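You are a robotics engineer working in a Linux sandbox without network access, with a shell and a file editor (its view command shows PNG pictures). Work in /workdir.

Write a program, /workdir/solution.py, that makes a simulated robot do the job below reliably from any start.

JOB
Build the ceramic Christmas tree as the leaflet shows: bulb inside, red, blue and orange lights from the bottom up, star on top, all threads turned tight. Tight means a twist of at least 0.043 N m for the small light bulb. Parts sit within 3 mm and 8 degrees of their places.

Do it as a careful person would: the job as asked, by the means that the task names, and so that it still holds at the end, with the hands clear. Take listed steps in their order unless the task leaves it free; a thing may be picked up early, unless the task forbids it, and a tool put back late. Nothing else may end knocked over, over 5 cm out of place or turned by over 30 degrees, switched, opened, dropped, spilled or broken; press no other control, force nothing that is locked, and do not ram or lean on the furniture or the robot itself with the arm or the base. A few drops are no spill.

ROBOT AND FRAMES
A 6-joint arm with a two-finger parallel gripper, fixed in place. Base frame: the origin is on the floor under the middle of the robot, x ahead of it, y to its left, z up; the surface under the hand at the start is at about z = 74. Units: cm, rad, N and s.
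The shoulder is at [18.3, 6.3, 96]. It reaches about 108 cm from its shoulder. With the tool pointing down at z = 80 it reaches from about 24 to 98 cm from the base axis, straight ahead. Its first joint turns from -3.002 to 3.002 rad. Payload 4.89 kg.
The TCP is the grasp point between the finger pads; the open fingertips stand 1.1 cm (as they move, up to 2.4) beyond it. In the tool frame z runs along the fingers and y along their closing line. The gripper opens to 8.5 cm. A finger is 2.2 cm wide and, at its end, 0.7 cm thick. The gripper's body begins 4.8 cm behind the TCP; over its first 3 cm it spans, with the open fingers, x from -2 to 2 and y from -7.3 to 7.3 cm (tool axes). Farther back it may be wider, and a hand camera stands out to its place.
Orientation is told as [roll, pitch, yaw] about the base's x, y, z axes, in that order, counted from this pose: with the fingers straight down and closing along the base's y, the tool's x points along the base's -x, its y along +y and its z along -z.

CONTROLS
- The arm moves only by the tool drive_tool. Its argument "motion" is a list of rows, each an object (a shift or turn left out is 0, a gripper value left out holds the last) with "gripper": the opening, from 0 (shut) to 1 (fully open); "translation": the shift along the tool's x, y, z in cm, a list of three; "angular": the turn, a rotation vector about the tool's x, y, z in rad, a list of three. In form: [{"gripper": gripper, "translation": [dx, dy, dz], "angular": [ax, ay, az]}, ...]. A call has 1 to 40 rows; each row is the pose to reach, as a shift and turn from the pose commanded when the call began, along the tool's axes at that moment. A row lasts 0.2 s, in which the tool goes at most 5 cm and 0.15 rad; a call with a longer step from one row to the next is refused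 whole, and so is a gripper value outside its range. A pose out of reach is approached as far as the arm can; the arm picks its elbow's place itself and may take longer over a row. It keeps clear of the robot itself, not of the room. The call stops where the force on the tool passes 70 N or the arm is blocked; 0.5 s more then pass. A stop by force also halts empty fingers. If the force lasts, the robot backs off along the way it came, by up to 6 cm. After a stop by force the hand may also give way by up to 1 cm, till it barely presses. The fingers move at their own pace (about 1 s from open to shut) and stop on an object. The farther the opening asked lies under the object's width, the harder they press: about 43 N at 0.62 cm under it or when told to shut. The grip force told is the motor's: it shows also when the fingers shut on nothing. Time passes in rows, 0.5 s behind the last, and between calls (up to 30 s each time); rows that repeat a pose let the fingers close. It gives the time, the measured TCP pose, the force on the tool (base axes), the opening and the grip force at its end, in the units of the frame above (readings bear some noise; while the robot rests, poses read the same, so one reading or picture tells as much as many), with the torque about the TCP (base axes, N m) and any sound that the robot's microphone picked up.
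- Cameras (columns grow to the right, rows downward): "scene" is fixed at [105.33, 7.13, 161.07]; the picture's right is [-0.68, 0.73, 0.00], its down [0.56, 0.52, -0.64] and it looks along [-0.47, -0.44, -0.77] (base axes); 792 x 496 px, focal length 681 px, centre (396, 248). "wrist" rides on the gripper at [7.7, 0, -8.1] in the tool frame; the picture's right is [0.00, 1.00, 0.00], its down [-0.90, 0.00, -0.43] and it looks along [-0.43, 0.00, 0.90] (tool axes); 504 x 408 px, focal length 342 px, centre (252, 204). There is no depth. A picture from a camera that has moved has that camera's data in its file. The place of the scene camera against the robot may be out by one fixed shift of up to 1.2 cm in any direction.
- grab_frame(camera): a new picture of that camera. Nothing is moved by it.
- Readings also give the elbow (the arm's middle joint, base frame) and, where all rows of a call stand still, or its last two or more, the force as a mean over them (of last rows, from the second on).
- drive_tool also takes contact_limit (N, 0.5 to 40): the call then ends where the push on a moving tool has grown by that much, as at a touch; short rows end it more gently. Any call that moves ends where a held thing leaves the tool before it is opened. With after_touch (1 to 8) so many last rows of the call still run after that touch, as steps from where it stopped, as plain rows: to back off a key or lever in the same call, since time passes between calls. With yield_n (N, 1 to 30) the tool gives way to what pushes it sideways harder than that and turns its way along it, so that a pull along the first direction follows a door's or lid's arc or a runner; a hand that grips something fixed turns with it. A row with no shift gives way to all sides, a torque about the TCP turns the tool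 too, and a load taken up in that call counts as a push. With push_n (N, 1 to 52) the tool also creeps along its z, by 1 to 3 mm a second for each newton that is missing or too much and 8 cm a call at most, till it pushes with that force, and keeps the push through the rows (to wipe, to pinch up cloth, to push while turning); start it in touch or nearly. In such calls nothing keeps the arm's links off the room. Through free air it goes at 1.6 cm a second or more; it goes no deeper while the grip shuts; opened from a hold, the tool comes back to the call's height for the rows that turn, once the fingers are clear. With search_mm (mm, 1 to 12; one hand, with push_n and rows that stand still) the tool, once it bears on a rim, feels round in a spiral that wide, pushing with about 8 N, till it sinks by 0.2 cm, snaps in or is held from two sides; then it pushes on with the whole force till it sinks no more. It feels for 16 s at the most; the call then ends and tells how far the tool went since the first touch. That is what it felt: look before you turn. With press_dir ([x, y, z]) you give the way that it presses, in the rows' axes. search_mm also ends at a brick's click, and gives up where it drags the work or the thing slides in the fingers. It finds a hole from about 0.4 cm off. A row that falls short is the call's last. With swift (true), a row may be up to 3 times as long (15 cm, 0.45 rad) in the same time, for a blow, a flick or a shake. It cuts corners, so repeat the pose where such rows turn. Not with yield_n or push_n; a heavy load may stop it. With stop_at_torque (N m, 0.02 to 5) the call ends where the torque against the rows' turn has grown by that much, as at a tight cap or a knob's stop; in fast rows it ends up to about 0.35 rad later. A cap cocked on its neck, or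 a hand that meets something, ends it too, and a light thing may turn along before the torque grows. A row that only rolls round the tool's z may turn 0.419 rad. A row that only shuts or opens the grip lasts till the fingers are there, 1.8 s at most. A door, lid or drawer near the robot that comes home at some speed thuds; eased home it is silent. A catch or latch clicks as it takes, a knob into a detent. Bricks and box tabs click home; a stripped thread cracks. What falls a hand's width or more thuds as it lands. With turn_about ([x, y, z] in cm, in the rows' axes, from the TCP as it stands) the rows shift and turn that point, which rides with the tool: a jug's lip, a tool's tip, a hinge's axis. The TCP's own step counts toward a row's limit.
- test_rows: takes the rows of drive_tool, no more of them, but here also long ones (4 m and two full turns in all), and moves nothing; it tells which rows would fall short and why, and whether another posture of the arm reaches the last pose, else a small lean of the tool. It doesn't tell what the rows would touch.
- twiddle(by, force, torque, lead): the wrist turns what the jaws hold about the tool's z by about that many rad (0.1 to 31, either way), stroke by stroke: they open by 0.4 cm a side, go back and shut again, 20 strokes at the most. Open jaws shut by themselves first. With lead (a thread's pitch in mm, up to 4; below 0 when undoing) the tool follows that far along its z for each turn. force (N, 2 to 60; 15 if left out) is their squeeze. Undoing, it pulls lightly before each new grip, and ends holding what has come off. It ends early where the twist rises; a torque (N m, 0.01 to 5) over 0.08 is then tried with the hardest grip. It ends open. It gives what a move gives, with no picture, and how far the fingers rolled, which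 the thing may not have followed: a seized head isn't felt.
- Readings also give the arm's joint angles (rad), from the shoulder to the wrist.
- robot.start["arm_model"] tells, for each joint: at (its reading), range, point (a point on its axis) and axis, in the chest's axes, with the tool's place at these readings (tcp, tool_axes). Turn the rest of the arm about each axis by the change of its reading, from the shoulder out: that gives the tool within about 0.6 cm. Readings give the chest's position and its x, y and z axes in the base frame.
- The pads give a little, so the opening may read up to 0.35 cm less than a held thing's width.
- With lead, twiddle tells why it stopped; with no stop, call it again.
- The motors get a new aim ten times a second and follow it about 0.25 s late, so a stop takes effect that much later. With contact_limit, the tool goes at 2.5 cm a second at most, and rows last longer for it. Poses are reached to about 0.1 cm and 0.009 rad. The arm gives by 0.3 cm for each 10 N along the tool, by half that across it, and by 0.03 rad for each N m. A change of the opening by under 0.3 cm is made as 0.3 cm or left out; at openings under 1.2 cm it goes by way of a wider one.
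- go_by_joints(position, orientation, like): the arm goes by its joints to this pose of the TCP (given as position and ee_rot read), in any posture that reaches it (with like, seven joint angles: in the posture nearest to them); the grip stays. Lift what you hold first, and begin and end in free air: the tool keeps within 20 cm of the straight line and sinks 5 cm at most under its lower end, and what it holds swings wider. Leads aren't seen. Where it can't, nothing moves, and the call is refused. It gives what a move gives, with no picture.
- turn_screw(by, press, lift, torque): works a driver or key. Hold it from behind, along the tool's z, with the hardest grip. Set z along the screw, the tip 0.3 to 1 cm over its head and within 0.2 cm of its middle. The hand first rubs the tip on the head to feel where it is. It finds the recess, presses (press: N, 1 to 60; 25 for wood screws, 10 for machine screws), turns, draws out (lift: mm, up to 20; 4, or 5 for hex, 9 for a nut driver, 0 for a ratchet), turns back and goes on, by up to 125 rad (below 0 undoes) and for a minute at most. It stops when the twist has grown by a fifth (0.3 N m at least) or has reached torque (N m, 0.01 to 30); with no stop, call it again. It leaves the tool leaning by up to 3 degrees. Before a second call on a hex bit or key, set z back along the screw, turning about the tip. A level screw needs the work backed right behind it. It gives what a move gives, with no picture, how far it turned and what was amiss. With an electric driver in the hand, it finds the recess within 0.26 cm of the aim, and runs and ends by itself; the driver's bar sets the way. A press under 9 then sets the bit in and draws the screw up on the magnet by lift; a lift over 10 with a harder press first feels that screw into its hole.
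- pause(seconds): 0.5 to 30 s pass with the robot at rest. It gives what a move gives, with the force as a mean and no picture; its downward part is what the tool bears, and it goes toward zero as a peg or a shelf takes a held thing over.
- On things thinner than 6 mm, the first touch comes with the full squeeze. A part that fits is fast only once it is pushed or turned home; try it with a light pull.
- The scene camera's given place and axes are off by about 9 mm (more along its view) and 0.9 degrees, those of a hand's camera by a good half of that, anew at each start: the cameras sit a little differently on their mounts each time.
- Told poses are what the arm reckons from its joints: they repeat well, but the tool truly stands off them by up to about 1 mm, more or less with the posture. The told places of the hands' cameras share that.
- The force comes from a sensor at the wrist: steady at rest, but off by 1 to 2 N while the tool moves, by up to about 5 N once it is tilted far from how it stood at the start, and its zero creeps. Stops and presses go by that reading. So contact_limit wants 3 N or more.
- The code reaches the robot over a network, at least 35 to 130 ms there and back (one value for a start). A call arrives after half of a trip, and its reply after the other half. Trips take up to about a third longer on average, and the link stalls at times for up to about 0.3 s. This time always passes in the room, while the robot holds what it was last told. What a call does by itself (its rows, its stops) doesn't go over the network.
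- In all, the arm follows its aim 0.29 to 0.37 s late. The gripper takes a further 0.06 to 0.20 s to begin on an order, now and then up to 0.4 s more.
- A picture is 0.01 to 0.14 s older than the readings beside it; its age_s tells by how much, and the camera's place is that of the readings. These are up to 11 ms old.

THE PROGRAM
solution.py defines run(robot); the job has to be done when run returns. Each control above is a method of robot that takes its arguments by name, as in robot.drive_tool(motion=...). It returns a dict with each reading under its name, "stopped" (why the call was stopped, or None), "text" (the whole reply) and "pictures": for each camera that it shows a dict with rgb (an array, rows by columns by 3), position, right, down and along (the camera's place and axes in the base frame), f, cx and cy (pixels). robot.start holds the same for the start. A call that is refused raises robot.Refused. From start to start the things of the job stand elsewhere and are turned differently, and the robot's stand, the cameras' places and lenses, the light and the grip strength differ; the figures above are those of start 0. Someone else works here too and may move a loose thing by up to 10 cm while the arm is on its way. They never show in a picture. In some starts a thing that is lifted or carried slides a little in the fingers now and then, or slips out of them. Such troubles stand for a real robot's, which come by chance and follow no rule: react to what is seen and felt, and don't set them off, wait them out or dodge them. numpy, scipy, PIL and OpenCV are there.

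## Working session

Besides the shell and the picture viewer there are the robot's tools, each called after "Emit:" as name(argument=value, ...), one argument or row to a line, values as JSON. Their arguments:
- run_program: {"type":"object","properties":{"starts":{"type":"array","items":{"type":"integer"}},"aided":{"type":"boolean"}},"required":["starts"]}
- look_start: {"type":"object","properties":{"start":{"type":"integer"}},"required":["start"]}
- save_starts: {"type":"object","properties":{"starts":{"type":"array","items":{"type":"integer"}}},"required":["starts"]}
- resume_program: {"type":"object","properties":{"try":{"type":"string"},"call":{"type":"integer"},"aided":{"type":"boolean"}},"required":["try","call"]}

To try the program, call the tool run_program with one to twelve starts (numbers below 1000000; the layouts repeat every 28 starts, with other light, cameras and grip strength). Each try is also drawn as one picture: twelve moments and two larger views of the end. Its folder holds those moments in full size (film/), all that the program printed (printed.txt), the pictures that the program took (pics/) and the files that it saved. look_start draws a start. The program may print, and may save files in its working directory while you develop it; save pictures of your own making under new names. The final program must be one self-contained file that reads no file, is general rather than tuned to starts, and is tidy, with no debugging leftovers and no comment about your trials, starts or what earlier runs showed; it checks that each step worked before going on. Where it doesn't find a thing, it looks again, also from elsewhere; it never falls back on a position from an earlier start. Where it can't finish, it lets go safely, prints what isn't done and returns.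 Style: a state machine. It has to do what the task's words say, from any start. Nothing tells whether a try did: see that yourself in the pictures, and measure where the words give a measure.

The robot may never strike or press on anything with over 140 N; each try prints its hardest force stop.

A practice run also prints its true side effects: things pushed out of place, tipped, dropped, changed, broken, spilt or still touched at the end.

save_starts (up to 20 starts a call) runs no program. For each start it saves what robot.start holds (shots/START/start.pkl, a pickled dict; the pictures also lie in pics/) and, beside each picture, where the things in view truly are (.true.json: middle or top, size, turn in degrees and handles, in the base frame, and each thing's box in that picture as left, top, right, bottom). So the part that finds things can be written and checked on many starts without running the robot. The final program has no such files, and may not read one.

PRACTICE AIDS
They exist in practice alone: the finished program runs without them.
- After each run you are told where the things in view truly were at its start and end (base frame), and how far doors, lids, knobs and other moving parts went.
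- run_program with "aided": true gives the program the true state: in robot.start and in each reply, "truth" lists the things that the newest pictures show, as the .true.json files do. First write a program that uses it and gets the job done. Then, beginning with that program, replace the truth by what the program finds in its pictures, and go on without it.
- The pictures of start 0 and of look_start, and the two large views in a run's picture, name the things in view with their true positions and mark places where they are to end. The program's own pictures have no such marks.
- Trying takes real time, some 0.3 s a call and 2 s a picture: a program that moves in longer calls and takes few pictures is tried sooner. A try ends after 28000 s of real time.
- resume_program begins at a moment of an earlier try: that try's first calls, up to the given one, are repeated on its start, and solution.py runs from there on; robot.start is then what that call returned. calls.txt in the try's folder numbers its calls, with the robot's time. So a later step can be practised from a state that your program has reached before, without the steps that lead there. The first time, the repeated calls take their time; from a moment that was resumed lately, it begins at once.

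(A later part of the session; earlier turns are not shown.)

```bash
cd /workdir; cat src/f_world.py src/h_skills.py
```

```text
# ---------------------------------------------------------------------------------------------
# What stands where
# ---------------------------------------------------------------------------------------------

TABLE_HEIGHT = 74.0     # a first guess; it is measured on the board
TALLEST = 30.0          # nothing on the table is taller
REACH = 110.0
TOP = len(SOCKETS)      # the star's place, numbered after the sockets


def seat(tree, place):
    """The kind of part that belongs at a numbered place on the tree, and its pose there."""
    if place == TOP:
        return Thing(STAR, tree @ Pose((TREE_HEIGHT - STAR.stem) * UP))
    colour, socket = SOCKETS[place]
    return Thing(LIGHTS[colour], tree @ Pose(socket - LIGHTS[colour].stem * UP))


class World:
    """What is known of the table and the things on it."""

    def __init__(self, start):
        self.table = TABLE_HEIGHT
        self.corners = None     # of the table top
        self.visited = np.vstack([start[:2] + ring(14.0, 0.0, 8)[:, :2], ARM_BASE[:2]])
        self.leaflet = self.board = self.foot = self.tree = None
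        self.blocks = []
        self.loose = []         # lights, bulb and star that are not built in
        self.bulb = None        # the bulb, once it is in its socket
        self.bulb_tight = False
        self.fitted = set()     # the places on the tree that have their part

    @property
    def tree_on_foot(self):
        return self.tree is not None and self.tree.pose.p[2] > self.table + SEAT_HEIGHT / 2

    def things(self):
        things = [self.leaflet, self.board, self.foot, self.tree, self.bulb]
        if self.tree is not None:
            things += [seat(self.tree.pose, place) for place in self.fitted]
        return [thing for thing in things + self.blocks + self.loose if thing is not None]

    def remove(self, thing):
        self.loose = [other for other in self.loose if other is not thing]
        self.foot, self.tree, self.bulb = (None if other is thing else other
                                           for other in (self.foot, self.tree, self.bulb))

    def fence(self):
        """Half-planes round the table and the robot; no wall can stand within them."""
        return ConvexHull(np.vstack([self.corners, self.visited])).equations

    def obstacles(self, without=(), extra=()):
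        things = [thing for thing in self.things() if thing not in without] + list(extra)
        return Obstacles(np.vstack([thing.surface for thing in things]), self.table, self.fence())

    def headroom(self):
        """Obstacles for as long as the places of the things are not known."""
        return Obstacles(ARM_BASE[None], self.table + TALLEST - 2.5, self.fence())

    def on_table(self, points, margin=0.0):
        sides = ConvexHull(self.corners).equations
        return (np.asarray(points)[..., :2] @ sides[:, :2].T + sides[:, 2]).max(-1) < -margin

    def free_spots(self, radius, without=()):
        """Points of the table top that have this much free room round them."""
        spots = np.stack(np.meshgrid(*map(np.arange, self.corners.min(0), self.corners.max(0),
                                          (1.5, 1.5)), [self.table]), -1).reshape(-1, 3)
        taken = np.vstack([thing.surface for thing in self.things() if thing not in without])
        free = cKDTree(taken[:, :2]).query(spots[:, :2])[0] > radius
        return spots[free & self.on_table(spots, radius + 1.0)]

    def trace_table(self, pictures):
        everywhere = ARM_BASE[:2] + 1.25 * REACH * np.array([[-0.5, -1.0], [1.0, 1.0]])
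        corners = Chart(pictures, self.table, everywhere).outline()
        if corners is None or len(corners) < 3:
            raise Setback("the table is not in view")
        self.corners = corners

    def settled(self, kind, pose):
        """A measured pose, put right by the fact that the part stands or lies on the table."""
        spot = pose @ (kind.spot * UP)
        if pose.tilt < 0.3 and pose.p[2] < self.table + 0.45:
            return upright((spot[0], spot[1], self.table), pose.yaw)
        if kind is STAR and pose.tilt < 0.1:
            return upright(spot - kind.spot * UP, pose.yaw)
        if kind is not STAR and pose.tilt > 1.2 and spot[2] < self.table + kind.width:
            return pose.shifted((self.table + kind.width / 2 - spot[2]) * UP)
        return pose

    def find_loose(self, pictures, kinds=SMALL_KINDS):
        """The small parts that two or more of the pictures show on or just over the table."""
        found, sheet = [], cKDTree(self.leaflet.pose @ LEAFLET_FACE)
        for kind in kinds:
            for place, views in triangulate(kind, pictures, self.table, self.table + 7.0):
                if (not self.on_table(place) or sheet.query(place)[0] < 0.9
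                        or any(norm(place - other.spot) < 1.1 for other in found)):
                    continue
                pose, share = measure_small(kind, place, views)
                if share > 0.55:
                    found.append(Thing(kind, self.settled(kind, pose)))
        return found


def in_frame(pose, points):
    """Which points the hand camera shows well from this tool pose, with the fingers open."""
    local = (pose @ WRIST_CAMERA).inverse() @ points
    across, down = np.abs(local[:, 0]) / local[:, 2], local[:, 1] / local[:, 2]
    return ((local[:, 2] > 0) & (norm(local) < 66.0) & (across < 0.68) & (down > -0.54)
            & ((down < 0.12) | ((across < 0.28) & (down < 0.5))))


def look_at(target, distance, heading, lean):
    """The tool pose from which the hand camera has the target just above the fingers."""
    camera = Pose(R=hand_axes(heading, lean)) @ WRIST_CAMERA
    return Pose(target - camera @ (distance * unit([0.0, -0.1, 1.0])), hand_axes(heading, lean))


class Scout:
    """Takes the pictures from which the world is known."""

    def __init__(self, arm, world):
        self.arm, self.world = arm, world
        self.chance = np.random.default_rng(1)      # so that each new look is from elsewhere
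        self.calibrated = False

    def rise(self):
        """Go up, and inward if the reach asks for it, to above everything on the table."""
        arm, world = self.arm, self.world
        rise = world.table + TALLEST + 5.0 - arm.pose.p[2]
        if rise < 0.5:
            return
        inward = unit((ARM_BASE - arm.pose.p) * [1.0, 1.0, 0.0])
        axes = arm.aim if world.board is None else hand_axes(bearing(-inward))
        goals = [Pose(arm.pose.p + rise * UP + step * inward, axes) for step in range(0, 40, 2)]
        goal = goals[np.argmax(Posture(goals).spare > 1.0)]
        if world.board is None or find_path(arm.pose, goal, world.obstacles(), arm.opening) is None:
            arm.move(goal, 2.5)
        else:
            arm.travel(goal, world.obstacles())

    def sweep(self):
        """Pictures from above that show each part of the table from several sides."""
        arm, world = self.arm, self.world
        scene, pictures, poses = arm.scene_picture(), [], []
        arm.scene_camera.balance([scene])
        if world.corners is None:
            world.trace_table([scene])
        while len(pictures) < 12:
            low, high = world.corners.min(0), world.corners.max(0)
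            spots = np.c_[self.chance.uniform(low, high, (900, 2)), np.full(900, world.table)]
            spots = spots[world.on_table(spots) & (apart(spots, ARM_BASE) < REACH)]
            options = [Pose(spot + (TALLEST + self.chance.uniform(4.0, 11.0)) * UP, hand_axes(
                bearing(spot - ARM_BASE) + self.chance.uniform(-2.0, 2.0),
                self.chance.uniform(-0.4, 0.3))) for spot in spots]
            spots[::4, 2] += TREE_HEIGHT
            counts = sum((in_frame(pose, spots) for pose in poses), np.zeros(len(spots), int))
            worth = np.interp(counts, [0, 1, 2, 3], [1.0, 1.0, 0.5, 0.0]) / len(spots)
            obstacles, here = world.headroom(), station(arm.pose)
            options = [pose for pose, gap in zip(options, obstacles.gaps(options, FULL_OPENING))
                       if gap > 2.9 and all(apart((pose @ WRIST_CAMERA).p, picture.pose.p) > 14.0
                                            for picture in pictures)]
            gains = [worth @ in_frame(pose, spots) for pose in options]
            if not options or max(gains) < 0.035:
                break
            pose = max(zip(options, gains), key=lambda option: option[1] * (
                1.0 - 0.003 * effort(station(option[0]), here)))[0]
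            arm.travel(pose, obstacles, FULL_OPENING)
            poses.append(pose)
            pictures.append(arm.picture())
            if not self.calibrated:
                arm.camera.balance(pictures)
                world.trace_table([scene] + pictures)
        return scene, pictures

    def circle(self, target, distance, count, radius=1.5, variety=0.6, obstacles=None):
        """Pictures of a thing of this radius from sides that are `variety` rad apart."""
        arm, obstacles = self.arm, obstacles or self.world.obstacles()
        ranges = self.chance.uniform(1.0, 1.9, 700)
        options = [look_at(target, distance * factor, self.chance.uniform(-np.pi, np.pi),
                           self.chance.uniform(-0.45, 0.6)) for factor in ranges]
        eyes = np.array([(pose @ WRIST_CAMERA).p for pose in options])
        usable = obstacles.gaps(options, FULL_OPENING, raised=2.5) > 2.0
        usable[usable] = obstacles.in_sight(eyes[usable], target, radius)
        options = [pose for pose, good in zip(options, usable) if good]
        if len(options) < count:
            raise Setback("no place to look from")
        stations, sights = np.array([station(pose) for pose in options]), eyes[usable] - target
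        drawback = 0.4 * ranges[usable]
        drawback += np.maximum(angle_between(sights, UP) - 0.75, 0.0)
        novelty, chosen = np.full(len(options), variety), []
        for _ in range(count):
            last = stations[chosen[-1]] if chosen else station(arm.pose)
            chosen.append(np.argmax(novelty - drawback - 0.003 * effort(stations, last)))
            turn = np.abs(stations[:, 3] - stations[chosen[-1], 3]) if count > 4 else 0.0
            novelty = np.minimum(novelty, angle_between(sights, sights[chosen[-1]]) + 0.25 * turn)
        pictures = []
        while chosen:
            chosen.sort(key=lambda index: -effort(stations[index], station(arm.pose)))
            arm.travel(options[chosen.pop()], obstacles, FULL_OPENING)
            pictures.append(arm.picture())
        return pictures

    def survey(self):
        """Find everything anew."""
        world = self.world
        self.rise()
        scene, pictures = self.sweep()
        rough = self.find(TREE, Chart([scene] + pictures, world.table, world.corners), [0.0])
        pictures += self.circle(rough.pose.p + 10.0 * UP, 32.0, 2, obstacles=world.headroom())
        self.find_large(Chart(pictures, world.table, world.corners))
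        if not self.calibrated:
            pictures += self.calibrate()
        for thing in [world.leaflet] + world.blocks:
            thing.pose = measure_flat(thing, pictures, 1.5 * ON_TABLE, 9.0)[0]
        world.board.pose = measure_board(world.board.pose, pictures)[0]
        world.loose = world.find_loose(pictures)
        if world.tree_on_foot:
            world.loose = [thing for thing in world.loose if thing.kind is not BULB]
            self.inspect_tree()
        else:
            world.fitted = set()
            self.inspect_foot()

    @staticmethod
    def find(kind, chart, yaws, avoid=()):
        pose, score = chart.search(kind, yaws, avoid)
        if score < (0.3 if kind in (TREE, LEAFLET) else 0.5):
            raise Setback(f"the {kind.name} is not to be seen")
        return Thing(kind, pose)

    def find_large(self, chart):
        world = self.world
        rough = self.find(TREE, chart, [0.0]).pose.p
        views = [picture for picture in chart.pictures if picture.shows(rough + 8.0 * UP)]
        heights = [world.table] + [world.table + SEAT_HEIGHT] * world.bulb_tight
        pose, count = measure_tree(rough, heights, views)
        if count < 7:
            raise Setback("the tree is not to be seen standing")
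        world.tree = Thing(TREE, pose)
        world.leaflet = self.find(LEAFLET, chart, np.arange(0.0, 2 * np.pi, 0.04))
        if not world.tree_on_foot:
            world.foot = self.find(FOOT, chart, [0.0])
        elif apart(world.foot.pose.p, pose.p) > 3.5:
            world.foot.pose = upright((*pose.p[:2], world.table))
        board = self.find(BOARD, chart, np.arange(0.0, np.pi, 0.06))
        world.board, world.blocks = board, []
        avoid = [(board.pose @ [x, 0.0, 0.0], 9.0) for x in (-2.0, 2.0)]
        for _ in range(2):
            pose, score = chart.search(BLOCK, np.arange(0.0, np.pi / 2, 0.13), avoid)
            world.blocks += [Thing(BLOCK, pose)] * int(score > 0.5)
            avoid.append((pose.p, 5.5))

    def calibrate(self):
        """Learn how the hand camera sits, and the height of the table, from the board."""
        world, camera = self.world, self.arm.camera
        unknown = [Thing(STAR, block.pose.shifted(0.8 * UP)) for block in world.blocks]
        pictures = self.circle(world.board.pose @ (WOOD_HEIGHT * UP), 22.0, 7, variety=1.5,
                               obstacles=world.obstacles(extra=unknown))
        pose, self.calibrated = calibrate(camera, world.board.pose, pictures)
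        if not self.calibrated:
            camera.mount = Pose()
            raise Setback("the holes of the board do not fit the pictures")
        for thing in [world.leaflet, world.foot] + world.blocks:
            thing.pose.p[2] = pose.p[2]
        world.board.pose, world.table = pose, pose.p[2]
        return pictures

    def inspect(self, thing):
        """Measure a loose part, and its neighbours, from near by."""
        world, confirmed = self.world, False
        for seen in world.find_loose(self.circle(thing.spot, 17.0, 2, variety=0.55)):
            known = [other for other in world.loose + [world.bulb] if other is not None
                     and other.kind is seen.kind and norm(other.spot - seen.spot) < 1.2]
            if thing in known:
                thing.pose, confirmed = seen.pose, True
            elif not known and seen.kind is not BULB:
                world.loose.append(seen)
        if not confirmed:
            raise Setback(f"the {thing.kind.name} is not where it was")

    def inspect_foot(self):
        """Measure the foot, and see whether the bulb is in its socket."""
        world = self.world
        pictures = self.circle(world.foot.pose @ (SOCKET_HEIGHT * UP), 20.0, 3, radius=5.5)
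        for reach in (14.0, 5.0):
            world.foot.pose, share = measure_flat(world.foot, pictures, reach=reach)
        if share < 0.5:
            raise Setback("the foot is not where it was")
        if socket_is_empty(world.foot.pose, pictures):
            world.bulb, world.bulb_tight = None, False
        else:
            depth = THREAD_LENGTH if world.bulb_tight else BULB.stem
            world.bulb = Thing(BULB, world.foot.pose @ Pose((SOCKET_HEIGHT - depth) * UP))
            world.loose = [thing for thing in world.loose if thing.kind is not BULB]

    def inspect_tree(self):
        """Measure the tree, and see which of its places have their part."""
        world = self.world
        known = world.tree.pose
        pictures = self.circle(known @ (12.0 * UP), 27.0, 4 if world.tree_on_foot else 2,
                               radius=19.0, variety=0.9)
        pose, count = measure_tree(known.p, [known.p[2]], pictures, 1.5)
        if count < 3 * len(pictures):
            raise Setback("the tree is not where it was")
        quarters = np.round(wrap(known.yaw - pose.yaw) / (np.pi / 2))
        world.tree.pose = pose @ upright((0.0, 0.0, 0.0), quarters * np.pi / 2)
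        if world.tree_on_foot:
            bare = Obstacles(world.tree.surface, world.table, world.fence())
            for place in range(TOP + 1):
                part = seat(world.tree.pose, place)
                views = [picture for picture in pictures if picture.shows(part.spot, 20)
                         and bare.in_sight(picture.pose.p, part.spot, 0.7)[0]]
                if views and shows_colour(part, views):
                    world.fitted.add(place)
                elif views:
                    world.fitted.discard(place)


# ---------------------------------------------------------------------------------------------
# Handling parts
# ---------------------------------------------------------------------------------------------

TIGHT = 0.065       # N m, half as much again as the bulb needs
THREAD_PITCH = 2.5  # mm


class Hand:
    """Takes parts, carries them and puts them down or in."""

    def __init__(self, arm, world):
        self.arm, self.world = arm, world
        self.hold = None
        self.taken_from = None      # the pose that the part in the fingers had

    @property
    def part(self):
        """The pose of the part in the fingers."""
        return self.arm.pose @ self.arm.load.pose

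    def still_holds(self):
        load = self.arm.load
        return load is not None and abs(self.arm.opening - load.kind.width) < 0.28

    def place_exactly(self, goal):
        for _ in range(3):
            self.arm.move(goal, 1.0)
            if norm(self.arm.pose.p - goal.p) < 0.04:
                break

    def pick(self, thing, hold):
        arm, world, kind = self.arm, self.world, thing.kind
        way = way_to_pick(thing, hold, world.obstacles([thing] + [world.bulb] * (kind is FOOT)))
        if way is None:
            raise Setback(f"the hand does not get at the {kind.name}")
        arm.travel(way.hover, world.obstacles(), hold.opening)
        hand = way.hand.shifted(self.last_look(thing))
        self.place_exactly(hand.shifted(way.exit * 0.7))
        if arm.move(hand, 0.45, touch=5.0):
            if norm(arm.pose.p - hand.p) > 0.45:
                raise Setback(f"the fingers met something on the way to the {kind.name}")
            arm.shift(0.12 * UP)
        arm.grip(kind.squeeze)
        held = arm.pose.inverse() @ thing.pose
        held.p[1] -= (held @ (hold.grip_at * UP))[1]
        arm.load, self.hold, self.taken_from = Thing(kind, held), hold, thing.pose
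        if not self.still_holds():
            arm.load = None
            raise Setback(f"the fingers did not close on the {kind.name}")
        world.remove(thing)
        if kind.stem and not thing.lies:
            arm.shift(1.3 * thing.pose.axis, 0.5)
        arm.move(Pose(hand.p + way.exit, arm.aim), 1.0)
        if not self.still_holds():
            raise Setback(f"the {kind.name} did not come along")

    def last_look(self, thing):
        """See that a part is still there just before the grasp; returns how far off it is."""
        picture, kind = self.arm.picture(), thing.kind
        if not picture.shows(thing.grip_point, 12):
            return np.zeros(3)
        pose, share = fit_shape(kind.outline, thing.pose, [picture],
                                (0.15, 0.15, 0.02, 0.02, 0.02, 1e-3), 8.0, Pose(thing.grip_point))
        shift = pose @ (kind.grip_at * UP) - thing.grip_point
        if share < 0.35 or norm(shift) > 0.5:
            raise Setback(f"the {kind.name} is not where it was")
        thing.pose = thing.pose.shifted(shift)
        return shift

    def look_at_load(self):
        """See how the part sits in the fingers by now; returns the picture."""
        arm, load = self.arm, self.arm.load
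        if not self.still_holds():
            raise Setback(f"the {load.kind.name} has left the fingers")
        picture, known = arm.picture(), self.part
        frame = arm.pose @ Pose(self.hold.contact)
        pose, share = fit_shape(load.kind.outline, known, [picture],
                                (0.05, 0.03, 0.05, 0.02, 0.08, 0.02), 6.0, frame)
        if share < 0.6 or norm(pose.p - known.p) > 0.25:
            starts = [known.turned(rotation(turn * frame.R[:, 1]), frame.p).shifted(slide * frame.R[:, 0])
                      for turn in (-0.5, -0.25, 0.0, 0.25, 0.5) for slide in (-0.5, 0.0, 0.5)]
            pose, share = max((fit_shape(load.kind.outline, known, [picture],
                                         (0.4, 0.03, 0.4, 0.02, 0.3, 0.02), 9.0, frame, start)
                               for start in starts), key=lambda fit: fit[1])
        if share < 0.35:
            raise Setback(f"the {load.kind.name} is not to be made out in the fingers")
        load.pose = arm.pose.inverse() @ pose
        return picture

    def hand_for(self, position):
        """The hand pose, turned as little as may be, that has the part upright at a position."""
        part = self.part
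        turn = swing(part.axis, UP) if part.tilt > 0.03 else np.eye(3)
        return Pose(position - turn @ (part.p - self.arm.pose.p), turn @ self.arm.aim)

    def press(self, height, force, pace=0.15):
        """Lower the part till it bears on something or its end is at this height."""
        arm, reached = self.arm, np.inf
        line_top = Pose(arm.pose.p, arm.aim)
        goal = line_top.shifted((height - self.part.p[2]) * UP)
        while arm.move(goal, pace, touch=force):
            if self.part.p[2] > reached - 0.08:
                return True
            reached = self.part.p[2]
            arm.move(Pose((*goal.p[:2], arm.pose.p[2] + 0.25), goal.R), 0.25)
            pace = min(pace, 0.12)
        return False

    def insert(self, mouth, hole_radius=None, yaws=SPINS):
        """Put the part into a hole, and see that it has gone in."""
        arm, kind = self.arm, self.arm.load.kind
        obstacles = self.world.obstacles()
        way = way_to_hole(mouth, self.hold, arm.load.pose, obstacles, yaws)
        if way is None:
            raise Setback(f"the hand does not get at the hole for the {kind.name}")
        arm.travel(way.hover, obstacles)
        misses = [np.zeros(3)] + list(ring(0.22, 0.0, 4)) + list(ring(0.42, 0.0, 8))
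        for miss in misses:
            for _ in range(3):
                mouth = find_hole(self.look_at_load(), mouth, hole_radius)
                goal = self.hand_for(mouth + 1.5 * UP)
                turned = norm(rotation_vector(goal.R @ arm.aim.T)) > 0.1
                self.place_exactly(goal)
                if not turned:
                    break
            self.place_exactly(self.hand_for(mouth + miss + 0.8 * UP))
            depth = self.hold.depth(arm.load.pose)
            self.press(mouth[2] - depth - 0.3, 3.5)
            sunk = mouth[2] - self.part.p[2]
            self.look_at_load()
            enough = 0.25 if kind is BULB else 0.55 * depth
            log('insert', kind.name, 'mouth', mouth, 'sunk %.2f/%.2f' % (sunk, depth), 'now', self.part.p - mouth, 'tilt %.2f' % self.part.tilt, 'F', arm.force)
            if sunk > enough and apart(self.part.p, mouth) < 0.55 and self.part.tilt < 0.2:
                return self.let_go(way.exit)
            arm.shift((sunk + 1.5) * UP, 0.5)
        raise Setback(f"the {kind.name} does not go into its hole")

    def set_down(self, places, rise=5.0):
        """Put the part down so that it has one of these poses."""
        arm, kind = self.arm, self.arm.load.kind
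        world = self.world
        obstacles = world.obstacles()
        below = [world.foot, world.bulb] if kind is TREE else []
        way = best_way(places, self.hold, arm.load.pose, world.obstacles(below), rise)
        if way is None:
            raise Setback(f"the hand does not get at the place for the {kind.name}")
        place = way.hand @ arm.load.pose
        arm.travel(way.hover, obstacles)
        if kind is TREE:
            self.look_at_load()
            self.place_exactly(self.hand_for(place.p + rise * UP))
        force = kind.weight + 1.5 if kind.weight else 3.5
        if not arm.shift((place.p[2] + 0.9 - self.part.p[2]) * UP, 0.45, touch=force):
            if kind is TREE:
                self.place_exactly(self.hand_for(place.p + 0.9 * UP))
            self.press(place.p[2] - 0.8, force)
        log('set_down', kind.name, self.part.p - place.p, 'tilt %.2f' % self.part.tilt, 'F', arm.force)
        if self.part.p[2] > place.p[2] + 0.6:
            arm.move(way.hover, 1.0)
            raise Setback(f"the {kind.name} met something on its way down")
        return self.let_go(5.0 * UP)

    def let_go(self, exit):
        """Open the fingers and draw them off the part, which is returned as it was left."""
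        arm = self.arm
        thing = Thing(arm.load.kind, self.part)
        arm.grip(self.hold.opening)
        arm.load = None
        top = Pose(arm.pose.p + exit, arm.aim)
        goals = [top.shifted(-step * top.axis * [1.0, 1.0, 0.0]) for step in np.arange(0, 6, 0.5)]
        arm.move(goals[np.argmax(Posture(goals).spare > 0.1)], 1.0)
        return thing

    def screw_in(self, bulb):
        """Turn the bulb in its socket till the twist rises; returns how far it was turned."""
        arm, world = self.arm, self.world
        hold = Hold(BULB, 0.0)
        hand = Pose(bulb.grip_point + hold.contact[2] * UP,
                    hand_axes(bearing(bulb.pose.p - ARM_BASE)))
        arm.travel(hand.shifted(5.0 * UP), world.obstacles(), 4.0)
        if not shows_colour(bulb, [arm.picture()]):
            raise Setback("the bulb is not in its socket")
        self.place_exactly(hand.shifted(3.5 * UP))
        if arm.move(hand, 0.45, touch=5.0):
            raise Setback("the fingers met something on the way to the bulb")
        rolled, tight = 0.0, False
        while rolled < 45.0 and not tight:
            reply = arm.note(arm.robot.twiddle(by=6.0, force=15.0, torque=TIGHT, lead=THREAD_PITCH))
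            rolled += abs(reply["fingers rolled"])
            tight = "twist" in (reply["stopped"] or "")
            log('twiddle', reply["fingers rolled"], reply["stopped"], arm.pose.p - hand.p, reply["ft_torque"])
            if reply["stopped"] and not tight:
                break
        arm.grip(4.0)
        arm.move(Pose(hand.p + 5.0 * UP, arm.aim), 1.0)
        if not tight:
            raise Setback("the bulb does not get tight")
        return rolled
```

```bash
cd /workdir; cat src/i_builder.py dev/rec.py dev/lib.py dev/build.py
```

```text
# ---------------------------------------------------------------------------------------------
# The job
# ---------------------------------------------------------------------------------------------

class Builder:
    """The state machine. Each state is a method that returns the next state."""

    MOST_SETBACKS = 30
    MOST_SETBACKS_IN_A_ROW = 7
    MOST_STEPS = 200

    def __init__(self, robot):
        self.arm = Arm(robot)
        self.world = World(self.arm.pose.p)
        self.scout = Scout(self.arm, self.world)
        self.planner = Planner(self.world)
        self.hand = Hand(self.arm, self.world)
        self.site = None

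    def run(self):
        state, setbacks = self.survey, []
        for _ in range(self.MOST_STEPS):
            try:
                log('STATE', state.__name__)
                state = state()
            except (Setback, self.arm.robot.Refused) as trouble:
                print(f"{state.__name__}: {trouble}")
                setbacks.append(len(self.undone()))
                if (len(setbacks) >= self.MOST_SETBACKS
                        or setbacks.count(setbacks[-1]) >= self.MOST_SETBACKS_IN_A_ROW):
                    break
                state = self.recover
            if state is None:
                print("The tree is built.")
                return
        self.give_up()

    def undone(self):
        world = self.world
        steps = ["screwing in the bulb"] * (not world.bulb_tight)
        steps += ["setting the tree on its foot"] * (not world.tree_on_foot)
        return steps + [f"fitting a {seat(Pose(), place).kind.name}" for place in range(TOP + 1)
                        if place not in world.fitted]

    def loose(self, kind):
        for thing in self.world.loose:
            if thing.kind is kind:
                return thing
        raise Setback(f"the {kind.name} is not to be seen")

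    # -- States ---------------------------------------------------------------------------------

    def survey(self):
        self.scout.survey()
        return self.decide

    def decide(self):
        """Go on with the first step of the leaflet that is not done."""
        world = self.world
        if not world.tree_on_foot:
            if self.site is None:
                self.site = self.planner.choose_site()
                log('site', self.site, 'foot', world.foot.pose.p)
            if self.planner.in_the_way(self.site):
                return self.make_room
            if apart(world.foot.pose.p, self.site) > 1.5:
                return self.move_foot
            if world.bulb is None:
                return self.insert_bulb
            return self.place_tree if world.bulb_tight else self.tighten_bulb
        if len(world.fitted - {TOP}) < len(SOCKETS):
            return self.fit_light
        return self.check if TOP in world.fitted else self.fit_star

    def make_room(self):
        """Stand a light that the tree would hit in the board."""
        lights = self.planner.in_the_way(self.site)
        self.park(max(lights, key=lambda light: self.room_round(light)))
        return self.decide

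    def move_foot(self):
        """Bring the foot to where the hand gets at all sides of the tree."""
        world, foot = self.world, self.world.foot
        around = world.obstacles([foot, world.bulb])
        places = [upright(self.site, foot.pose.yaw + spin) for spin in SPINS]
        found = best_hold(holds_for(foot), lambda hold: way_to_pick(foot, hold, around),
                          lambda hold: best_way(places, hold, hold.pose, around, 5.0))
        if found is None:
            self.site = None
            raise Setback("the foot cannot be carried")
        self.hand.pick(foot, found[0])
        world.foot = self.hand.set_down(places)
        world.foot.pose = upright((*world.foot.pose.p[:2], world.table))
        self.scout.inspect_foot()
        return self.decide

    def insert_bulb(self):
        world, bulb = self.world, self.loose(BULB)
        self.scout.inspect(bulb)
        mouth, around = world.foot.pose @ (SOCKET_HEIGHT * UP), world.obstacles([bulb])
        found = best_hold(holds_for(bulb), lambda hold: way_to_pick(bulb, hold, around),
                          lambda hold: way_to_hole(mouth, hold, hold.pose, around))
        if found is None:
            self.lay_better(bulb)
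            return self.decide
        self.hand.pick(bulb, found[0])
        world.bulb = self.hand.insert(mouth)
        self.scout.inspect_foot()
        if world.bulb is None:
            raise Setback("the bulb has not stayed in its socket")
        return self.decide

    def tighten_bulb(self):
        world = self.world
        self.hand.screw_in(world.bulb)
        world.bulb_tight = True
        self.scout.inspect_foot()
        return self.decide

    def place_tree(self):
        world = self.world
        site = world.foot.pose.p
        yaws = [yaw for _, yaw in self.planner.tree_yaws(site)[:3]]
        self.scout.inspect_tree()
        tree = world.tree
        around, bare = world.obstacles([tree]), world.obstacles([tree, world.foot, world.bulb])
        places = [upright(site + SEAT_HEIGHT * UP, yaw + quarter * np.pi / 2)
                  for yaw in yaws or [0.0] for quarter in range(4)]
        turned = [upright(site + SEAT_HEIGHT * UP, spin) for spin in SPINS]
        found = best_hold(holds_for(tree), lambda hold: way_to_pick(tree, hold, around),
                          lambda hold: best_way(turned, hold, hold.pose, bare, 8.0))
        if found is None:
            raise Setback("the hand does not get at the tree")
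        self.hand.pick(tree, found[0])
        if best_way(places[:4], found[0], self.arm.load.pose, bare, 8.0):
            places = places[:4]
        world.tree = self.hand.set_down(places, 8.0)
        self.scout.inspect_tree()
        log('tree on foot', world.tree.pose.p - site, 'tilt %.3f' % world.tree.pose.tilt)
        return self.decide

    def fit_light(self):
        world = self.world
        colour = next(colour for place, (colour, _) in enumerate(SOCKETS)
                      if place not in world.fitted)
        light, hold, place = self.planner.next_light(colour)
        if hold is None:
            self.park(light)
            return self.decide
        self.scout.inspect(light)
        self.hand.pick(light, hold)
        self.hand.insert(mouth_of(world.tree.pose, place), SOCKET_RADIUS)
        self.confirm(place)
        return self.decide

    def fit_star(self):
        world, star = self.world, self.loose(STAR)
        self.scout.inspect_tree()
        if len(world.fitted) < len(SOCKETS):
            raise Setback("a light is missing from the tree")
        self.scout.inspect(star)
        mouth, yaws = mouth_of(world.tree.pose, TOP), star_yaws(world.tree.pose)
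        around = world.obstacles([star])
        found = best_hold(holds_for(star), lambda hold: way_to_pick(star, hold, around),
                          lambda hold: way_to_hole(mouth, hold, hold.pose, around, yaws))
        if found is None:
            raise Setback("the hand does not get at the star")
        self.hand.pick(star, found[0])
        self.hand.insert(mouth, None, yaws)
        self.confirm(TOP)
        return self.decide

    def check(self):
        """Look the finished tree over, and take the hand away."""
        self.scout.inspect_tree()
        if self.undone():
            raise Setback("a part is missing from the tree")
        self.scout.rise()
        return None

    def recover(self):
        """Free the hand, then look at everything anew."""
        self.put_away()
        return self.survey

    def give_up(self):
        for step in (self.put_away, self.scout.rise):
            try:
                step()
            except (Setback, self.arm.robot.Refused) as trouble:
                print(f"give_up: {trouble}")
        print("Not done: " + (", ".join(self.undone()) or "the last check") + ".")

    # -- Steps that several states share --------------------------------------------------------

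    def room_round(self, thing):
        return min(apart(thing.spot, other.spot) for other in self.world.loose + [self.world.foot]
                   if other is not thing)

    def confirm(self, place):
        """See that the part just let go of has stayed in its place."""
        self.world.fitted.add(place)
        if not shows_colour(seat(self.world.tree.pose, place), [self.arm.picture()]):
            raise Setback("a part has not stayed on the tree")

    def board_hole_for(self, hold, held, obstacles):
        """The (way, mouth) of the board's best free hole, or (None, None)."""
        tall = [thing.pose.p for thing in (self.world.foot, self.world.tree) if thing is not None]
        mouths = sorted(self.planner.free_board_holes(), key=lambda mouth: -min(
            [apart(mouth, thing.spot) for thing in self.world.loose]
            + [0.3 * apart(mouth, place) for place in tall + [self.site] if place is not None]))
        for mouth in mouths:
            way = way_to_hole(mouth, hold, held, obstacles)
            if way is not None:
                return way, mouth
        return None, None

    def park(self, light):
        """Stand a light in a hole of the board, from where it is easy to take."""
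        self.scout.inspect(light)
        around = self.world.obstacles([light])
        found = best_hold(holds_for(light), lambda hold: way_to_pick(light, hold, around),
                          lambda hold: self.board_hole_for(hold, hold.pose, around)[0])
        if found is None and light.lies:
            return self.lay_better(light)
        if found is None:
            raise Setback(f"the hand does not get at a {light.kind.name}")
        self.hand.pick(light, found[0])
        self.stand_in_board()

    def stand_in_board(self):
        world = self.world
        mouth = self.board_hole_for(self.hand.hold, self.arm.load.pose, world.obstacles())[1]
        if mouth is None:
            raise Setback("the hand does not get at the board")
        light = self.hand.insert(mouth, BOARD_HOLE_RADIUS)
        light.pose = upright(mouth - light.kind.stem * UP)
        world.loose.append(light)
        if not shows_colour(light, [self.arm.picture()]):
            raise Setback(f"the {light.kind.name} has not stayed in the board")

    def lay_better(self, thing):
        """Lay a lying part down again where, and so turned that, it can be stood up."""
        world = self.world
        around = world.obstacles([thing])
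        holds = [Hold(thing.kind, lean, True) for lean in LEANS["lying"] + LEANS["turn over"]]
        ways = [(way_to_pick(thing, hold, around), hold) for hold in holds if thing.lies]
        ways = [(way.worth - 0.2 * abs(hold.lean - np.pi / 2), hold) for way, hold in ways if way]
        if not ways:
            raise Setback(f"the hand does not get at the {thing.kind.name}")
        self.hand.pick(thing, max(ways, key=lambda way: way[0])[1])
        self.lay_down()

    def lay_down(self):
        """Put the part down on a free spot, the way up that it had."""
        world, kind, before = self.world, self.arm.load.kind, self.hand.taken_from
        spots = world.free_spots(11.0 if kind.weight else 5.0)
        if self.site is not None:
            spots = spots[apart(spots, self.site) > (21.0 if kind is TREE else 15.0)]
        costs = np.abs(apart(spots, ARM_BASE) - 55.0) + 0.3 * apart(spots, before.p)
        for spot in spots[np.argsort(costs)][:60:3]:
            outward = bearing(spot - ARM_BASE)
            turns = [outward + side - bearing(before.axis) for side in (-1.0, -0.5, 0.0, 0.5, 1.0)]
            middle = before @ (kind.spot * UP)
            places = [before.turned(rotation(turn * UP), middle).shifted((spot - middle) * [1, 1, 0])
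                      for turn in (SPINS if kind.weight else turns)]
            if best_way(places, self.hand.hold, self.arm.load.pose, world.obstacles(), 5.0):
                world.loose.append(self.hand.set_down(places))
                return
        raise Setback(f"there is no free spot for the {kind.name}")

    def put_away(self):
        """Leave the hand empty and open, with what it held put down safely."""
        arm, hand = self.arm, self.hand
        if hand.still_holds():
            kind = arm.load.kind
            if kind in LIGHTS.values():
                self.stand_in_board()
            else:
                hand.set_down([hand.taken_from])
        else:
            arm.load = None
            if arm.opening < 2.0:
                arm.grip(2.4)


def run(robot):
    Builder(robot).run()
import pickle as _pk, time as _tm, traceback as _tb
class Recorder:
    def __init__(s,robot):
        s.r=robot; s.start=robot.start; s.Refused=robot.Refused; s.log=[('start',{},s.slim(robot.start))]; s.n=0
    def slim(s,rep):
        rep=dict(rep)
        if rep.get('pictures'):
            rep['pictures']={k:{**v,'rgb':cv2.imencode('.png',np.ascontiguousarray(v['rgb']))[1]} for k,v in rep['pictures'].items()}
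        return rep
    def __getattr__(s,name):
        def call(**kw):
            rep=getattr(s.r,name)(**kw); s.n+=1; s.log.append((name,kw,s.slim(rep))); return rep
        return call
    def save(s): _pk.dump(s.log,open('log.pkl','wb'))
_LOG=[]
def log(*a): _LOG.append('[%d] '%REC.n+' '.join(str(x) for x in a))
_print=print
def print(*a): log('!!',*a); _print('[%d]'%REC.n,*a)
_run=run
def run(robot):
    global REC
    np.set_printoptions(precision=2,suppress=True,linewidth=170)
    REC=Recorder(robot); t=_tm.process_time()
    try: _run(REC)
    except Exception: print('EXC',_tb.format_exc())
    finally: REC.save(); open('log.txt','w').write('\n'.join(_LOG)+'\n'); _print('cpu %.0f calls %d'%(_tm.process_time()-t,REC.n))
"""exec the parts into this namespace"""
import glob,sys,pickle,json,time
for _f in sorted(glob.glob('/workdir/src/[a-z]_*.py')):
    exec(compile(open(_f).read(),_f,'exec'))
np.set_printoptions(precision=2,suppress=True,linewidth=170)
def tile(ims,cols,out,scale=1):
    ims=[cv2.resize(i,None,fx=scale,fy=scale,interpolation=cv2.INTER_AREA if scale<1 else cv2.INTER_CUBIC) for i in ims]
    h=max(i.shape[0] for i in ims); w=max(i.shape[1] for i in ims)
    o=np.zeros((-(-len(ims)//cols)*h,cols*w,3),np.uint8)
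    for k,i in enumerate(ims): o[k//cols*h:k//cols*h+i.shape[0],k%cols*w:k%cols*w+i.shape[1]]=i
    cv2.imwrite(out,o[:,:,::-1])
def unslim(rep):
    rep=dict(rep)
    if rep.get('pictures'): rep['pictures']={k:{**v,'rgb':cv2.imdecode(v['rgb'],1)} for k,v in rep['pictures'].items()}
    return rep
def load(run):
    """returns camera, scene pictures, wrist pictures (with .truth .hand .call), truth of start"""
    log=pickle.load(open(f'/workdir/runs/{run}/log.pkl','rb')); cam,sc=Camera(),Camera(); S,W=[],[]; T={}
    for n,(name,kw,rep) in enumerate(log):
        if 'position' in rep: pose=Pose(rep['position'],Rotation.from_euler('xyz',rep['ee_rot']).as_matrix()@FINGERS_DOWN); op=float(np.clip(rep['opening'],0,8.5))
        for t in rep.get('truth',[]): T[(t['name'],tuple(np.round(t['centre'])))]=t
        if name=='grab_frame':
            rep=unslim(rep)
            if 'scene' in rep['pictures']: S.append(Picture(rep['pictures']['scene'],sc))
            else:
                P=Picture(rep['pictures']['wrist'],cam,[pose@p for p in finger_pieces(op)]); P.hand=pose; P.call=n; P.truth=rep.get('truth'); W.append(P)
    sc.balance(S[:1]); cam.balance(W[:8])
    return cam,S,W,list(T.values())
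def draw(P,things,im=None,col=(255,0,255)):
    im=P.rgb.copy() if im is None else im
    for th in things:
        if th.kind.outline:
            for _,px,_,_ in contour(P,th.kind.outline,th.pose):
                for u in px: cv2.circle(im,tuple(np.round(u).astype(int)),0,col,1)
    return im
"""build.py [tail.py] : concatenates src parts (and a dev tail) into solution.py"""
import glob,sys
text=''.join(open(f).read() for f in sorted(glob.glob('/workdir/src/[a-z]_*.py')))
for t in sys.argv[1:]: text+='\n\n'+open(t).read()
open('/workdir/solution.py','w').write(text.rstrip('\n')+'\n')
print(len(text.split('\n')),'lines')
```

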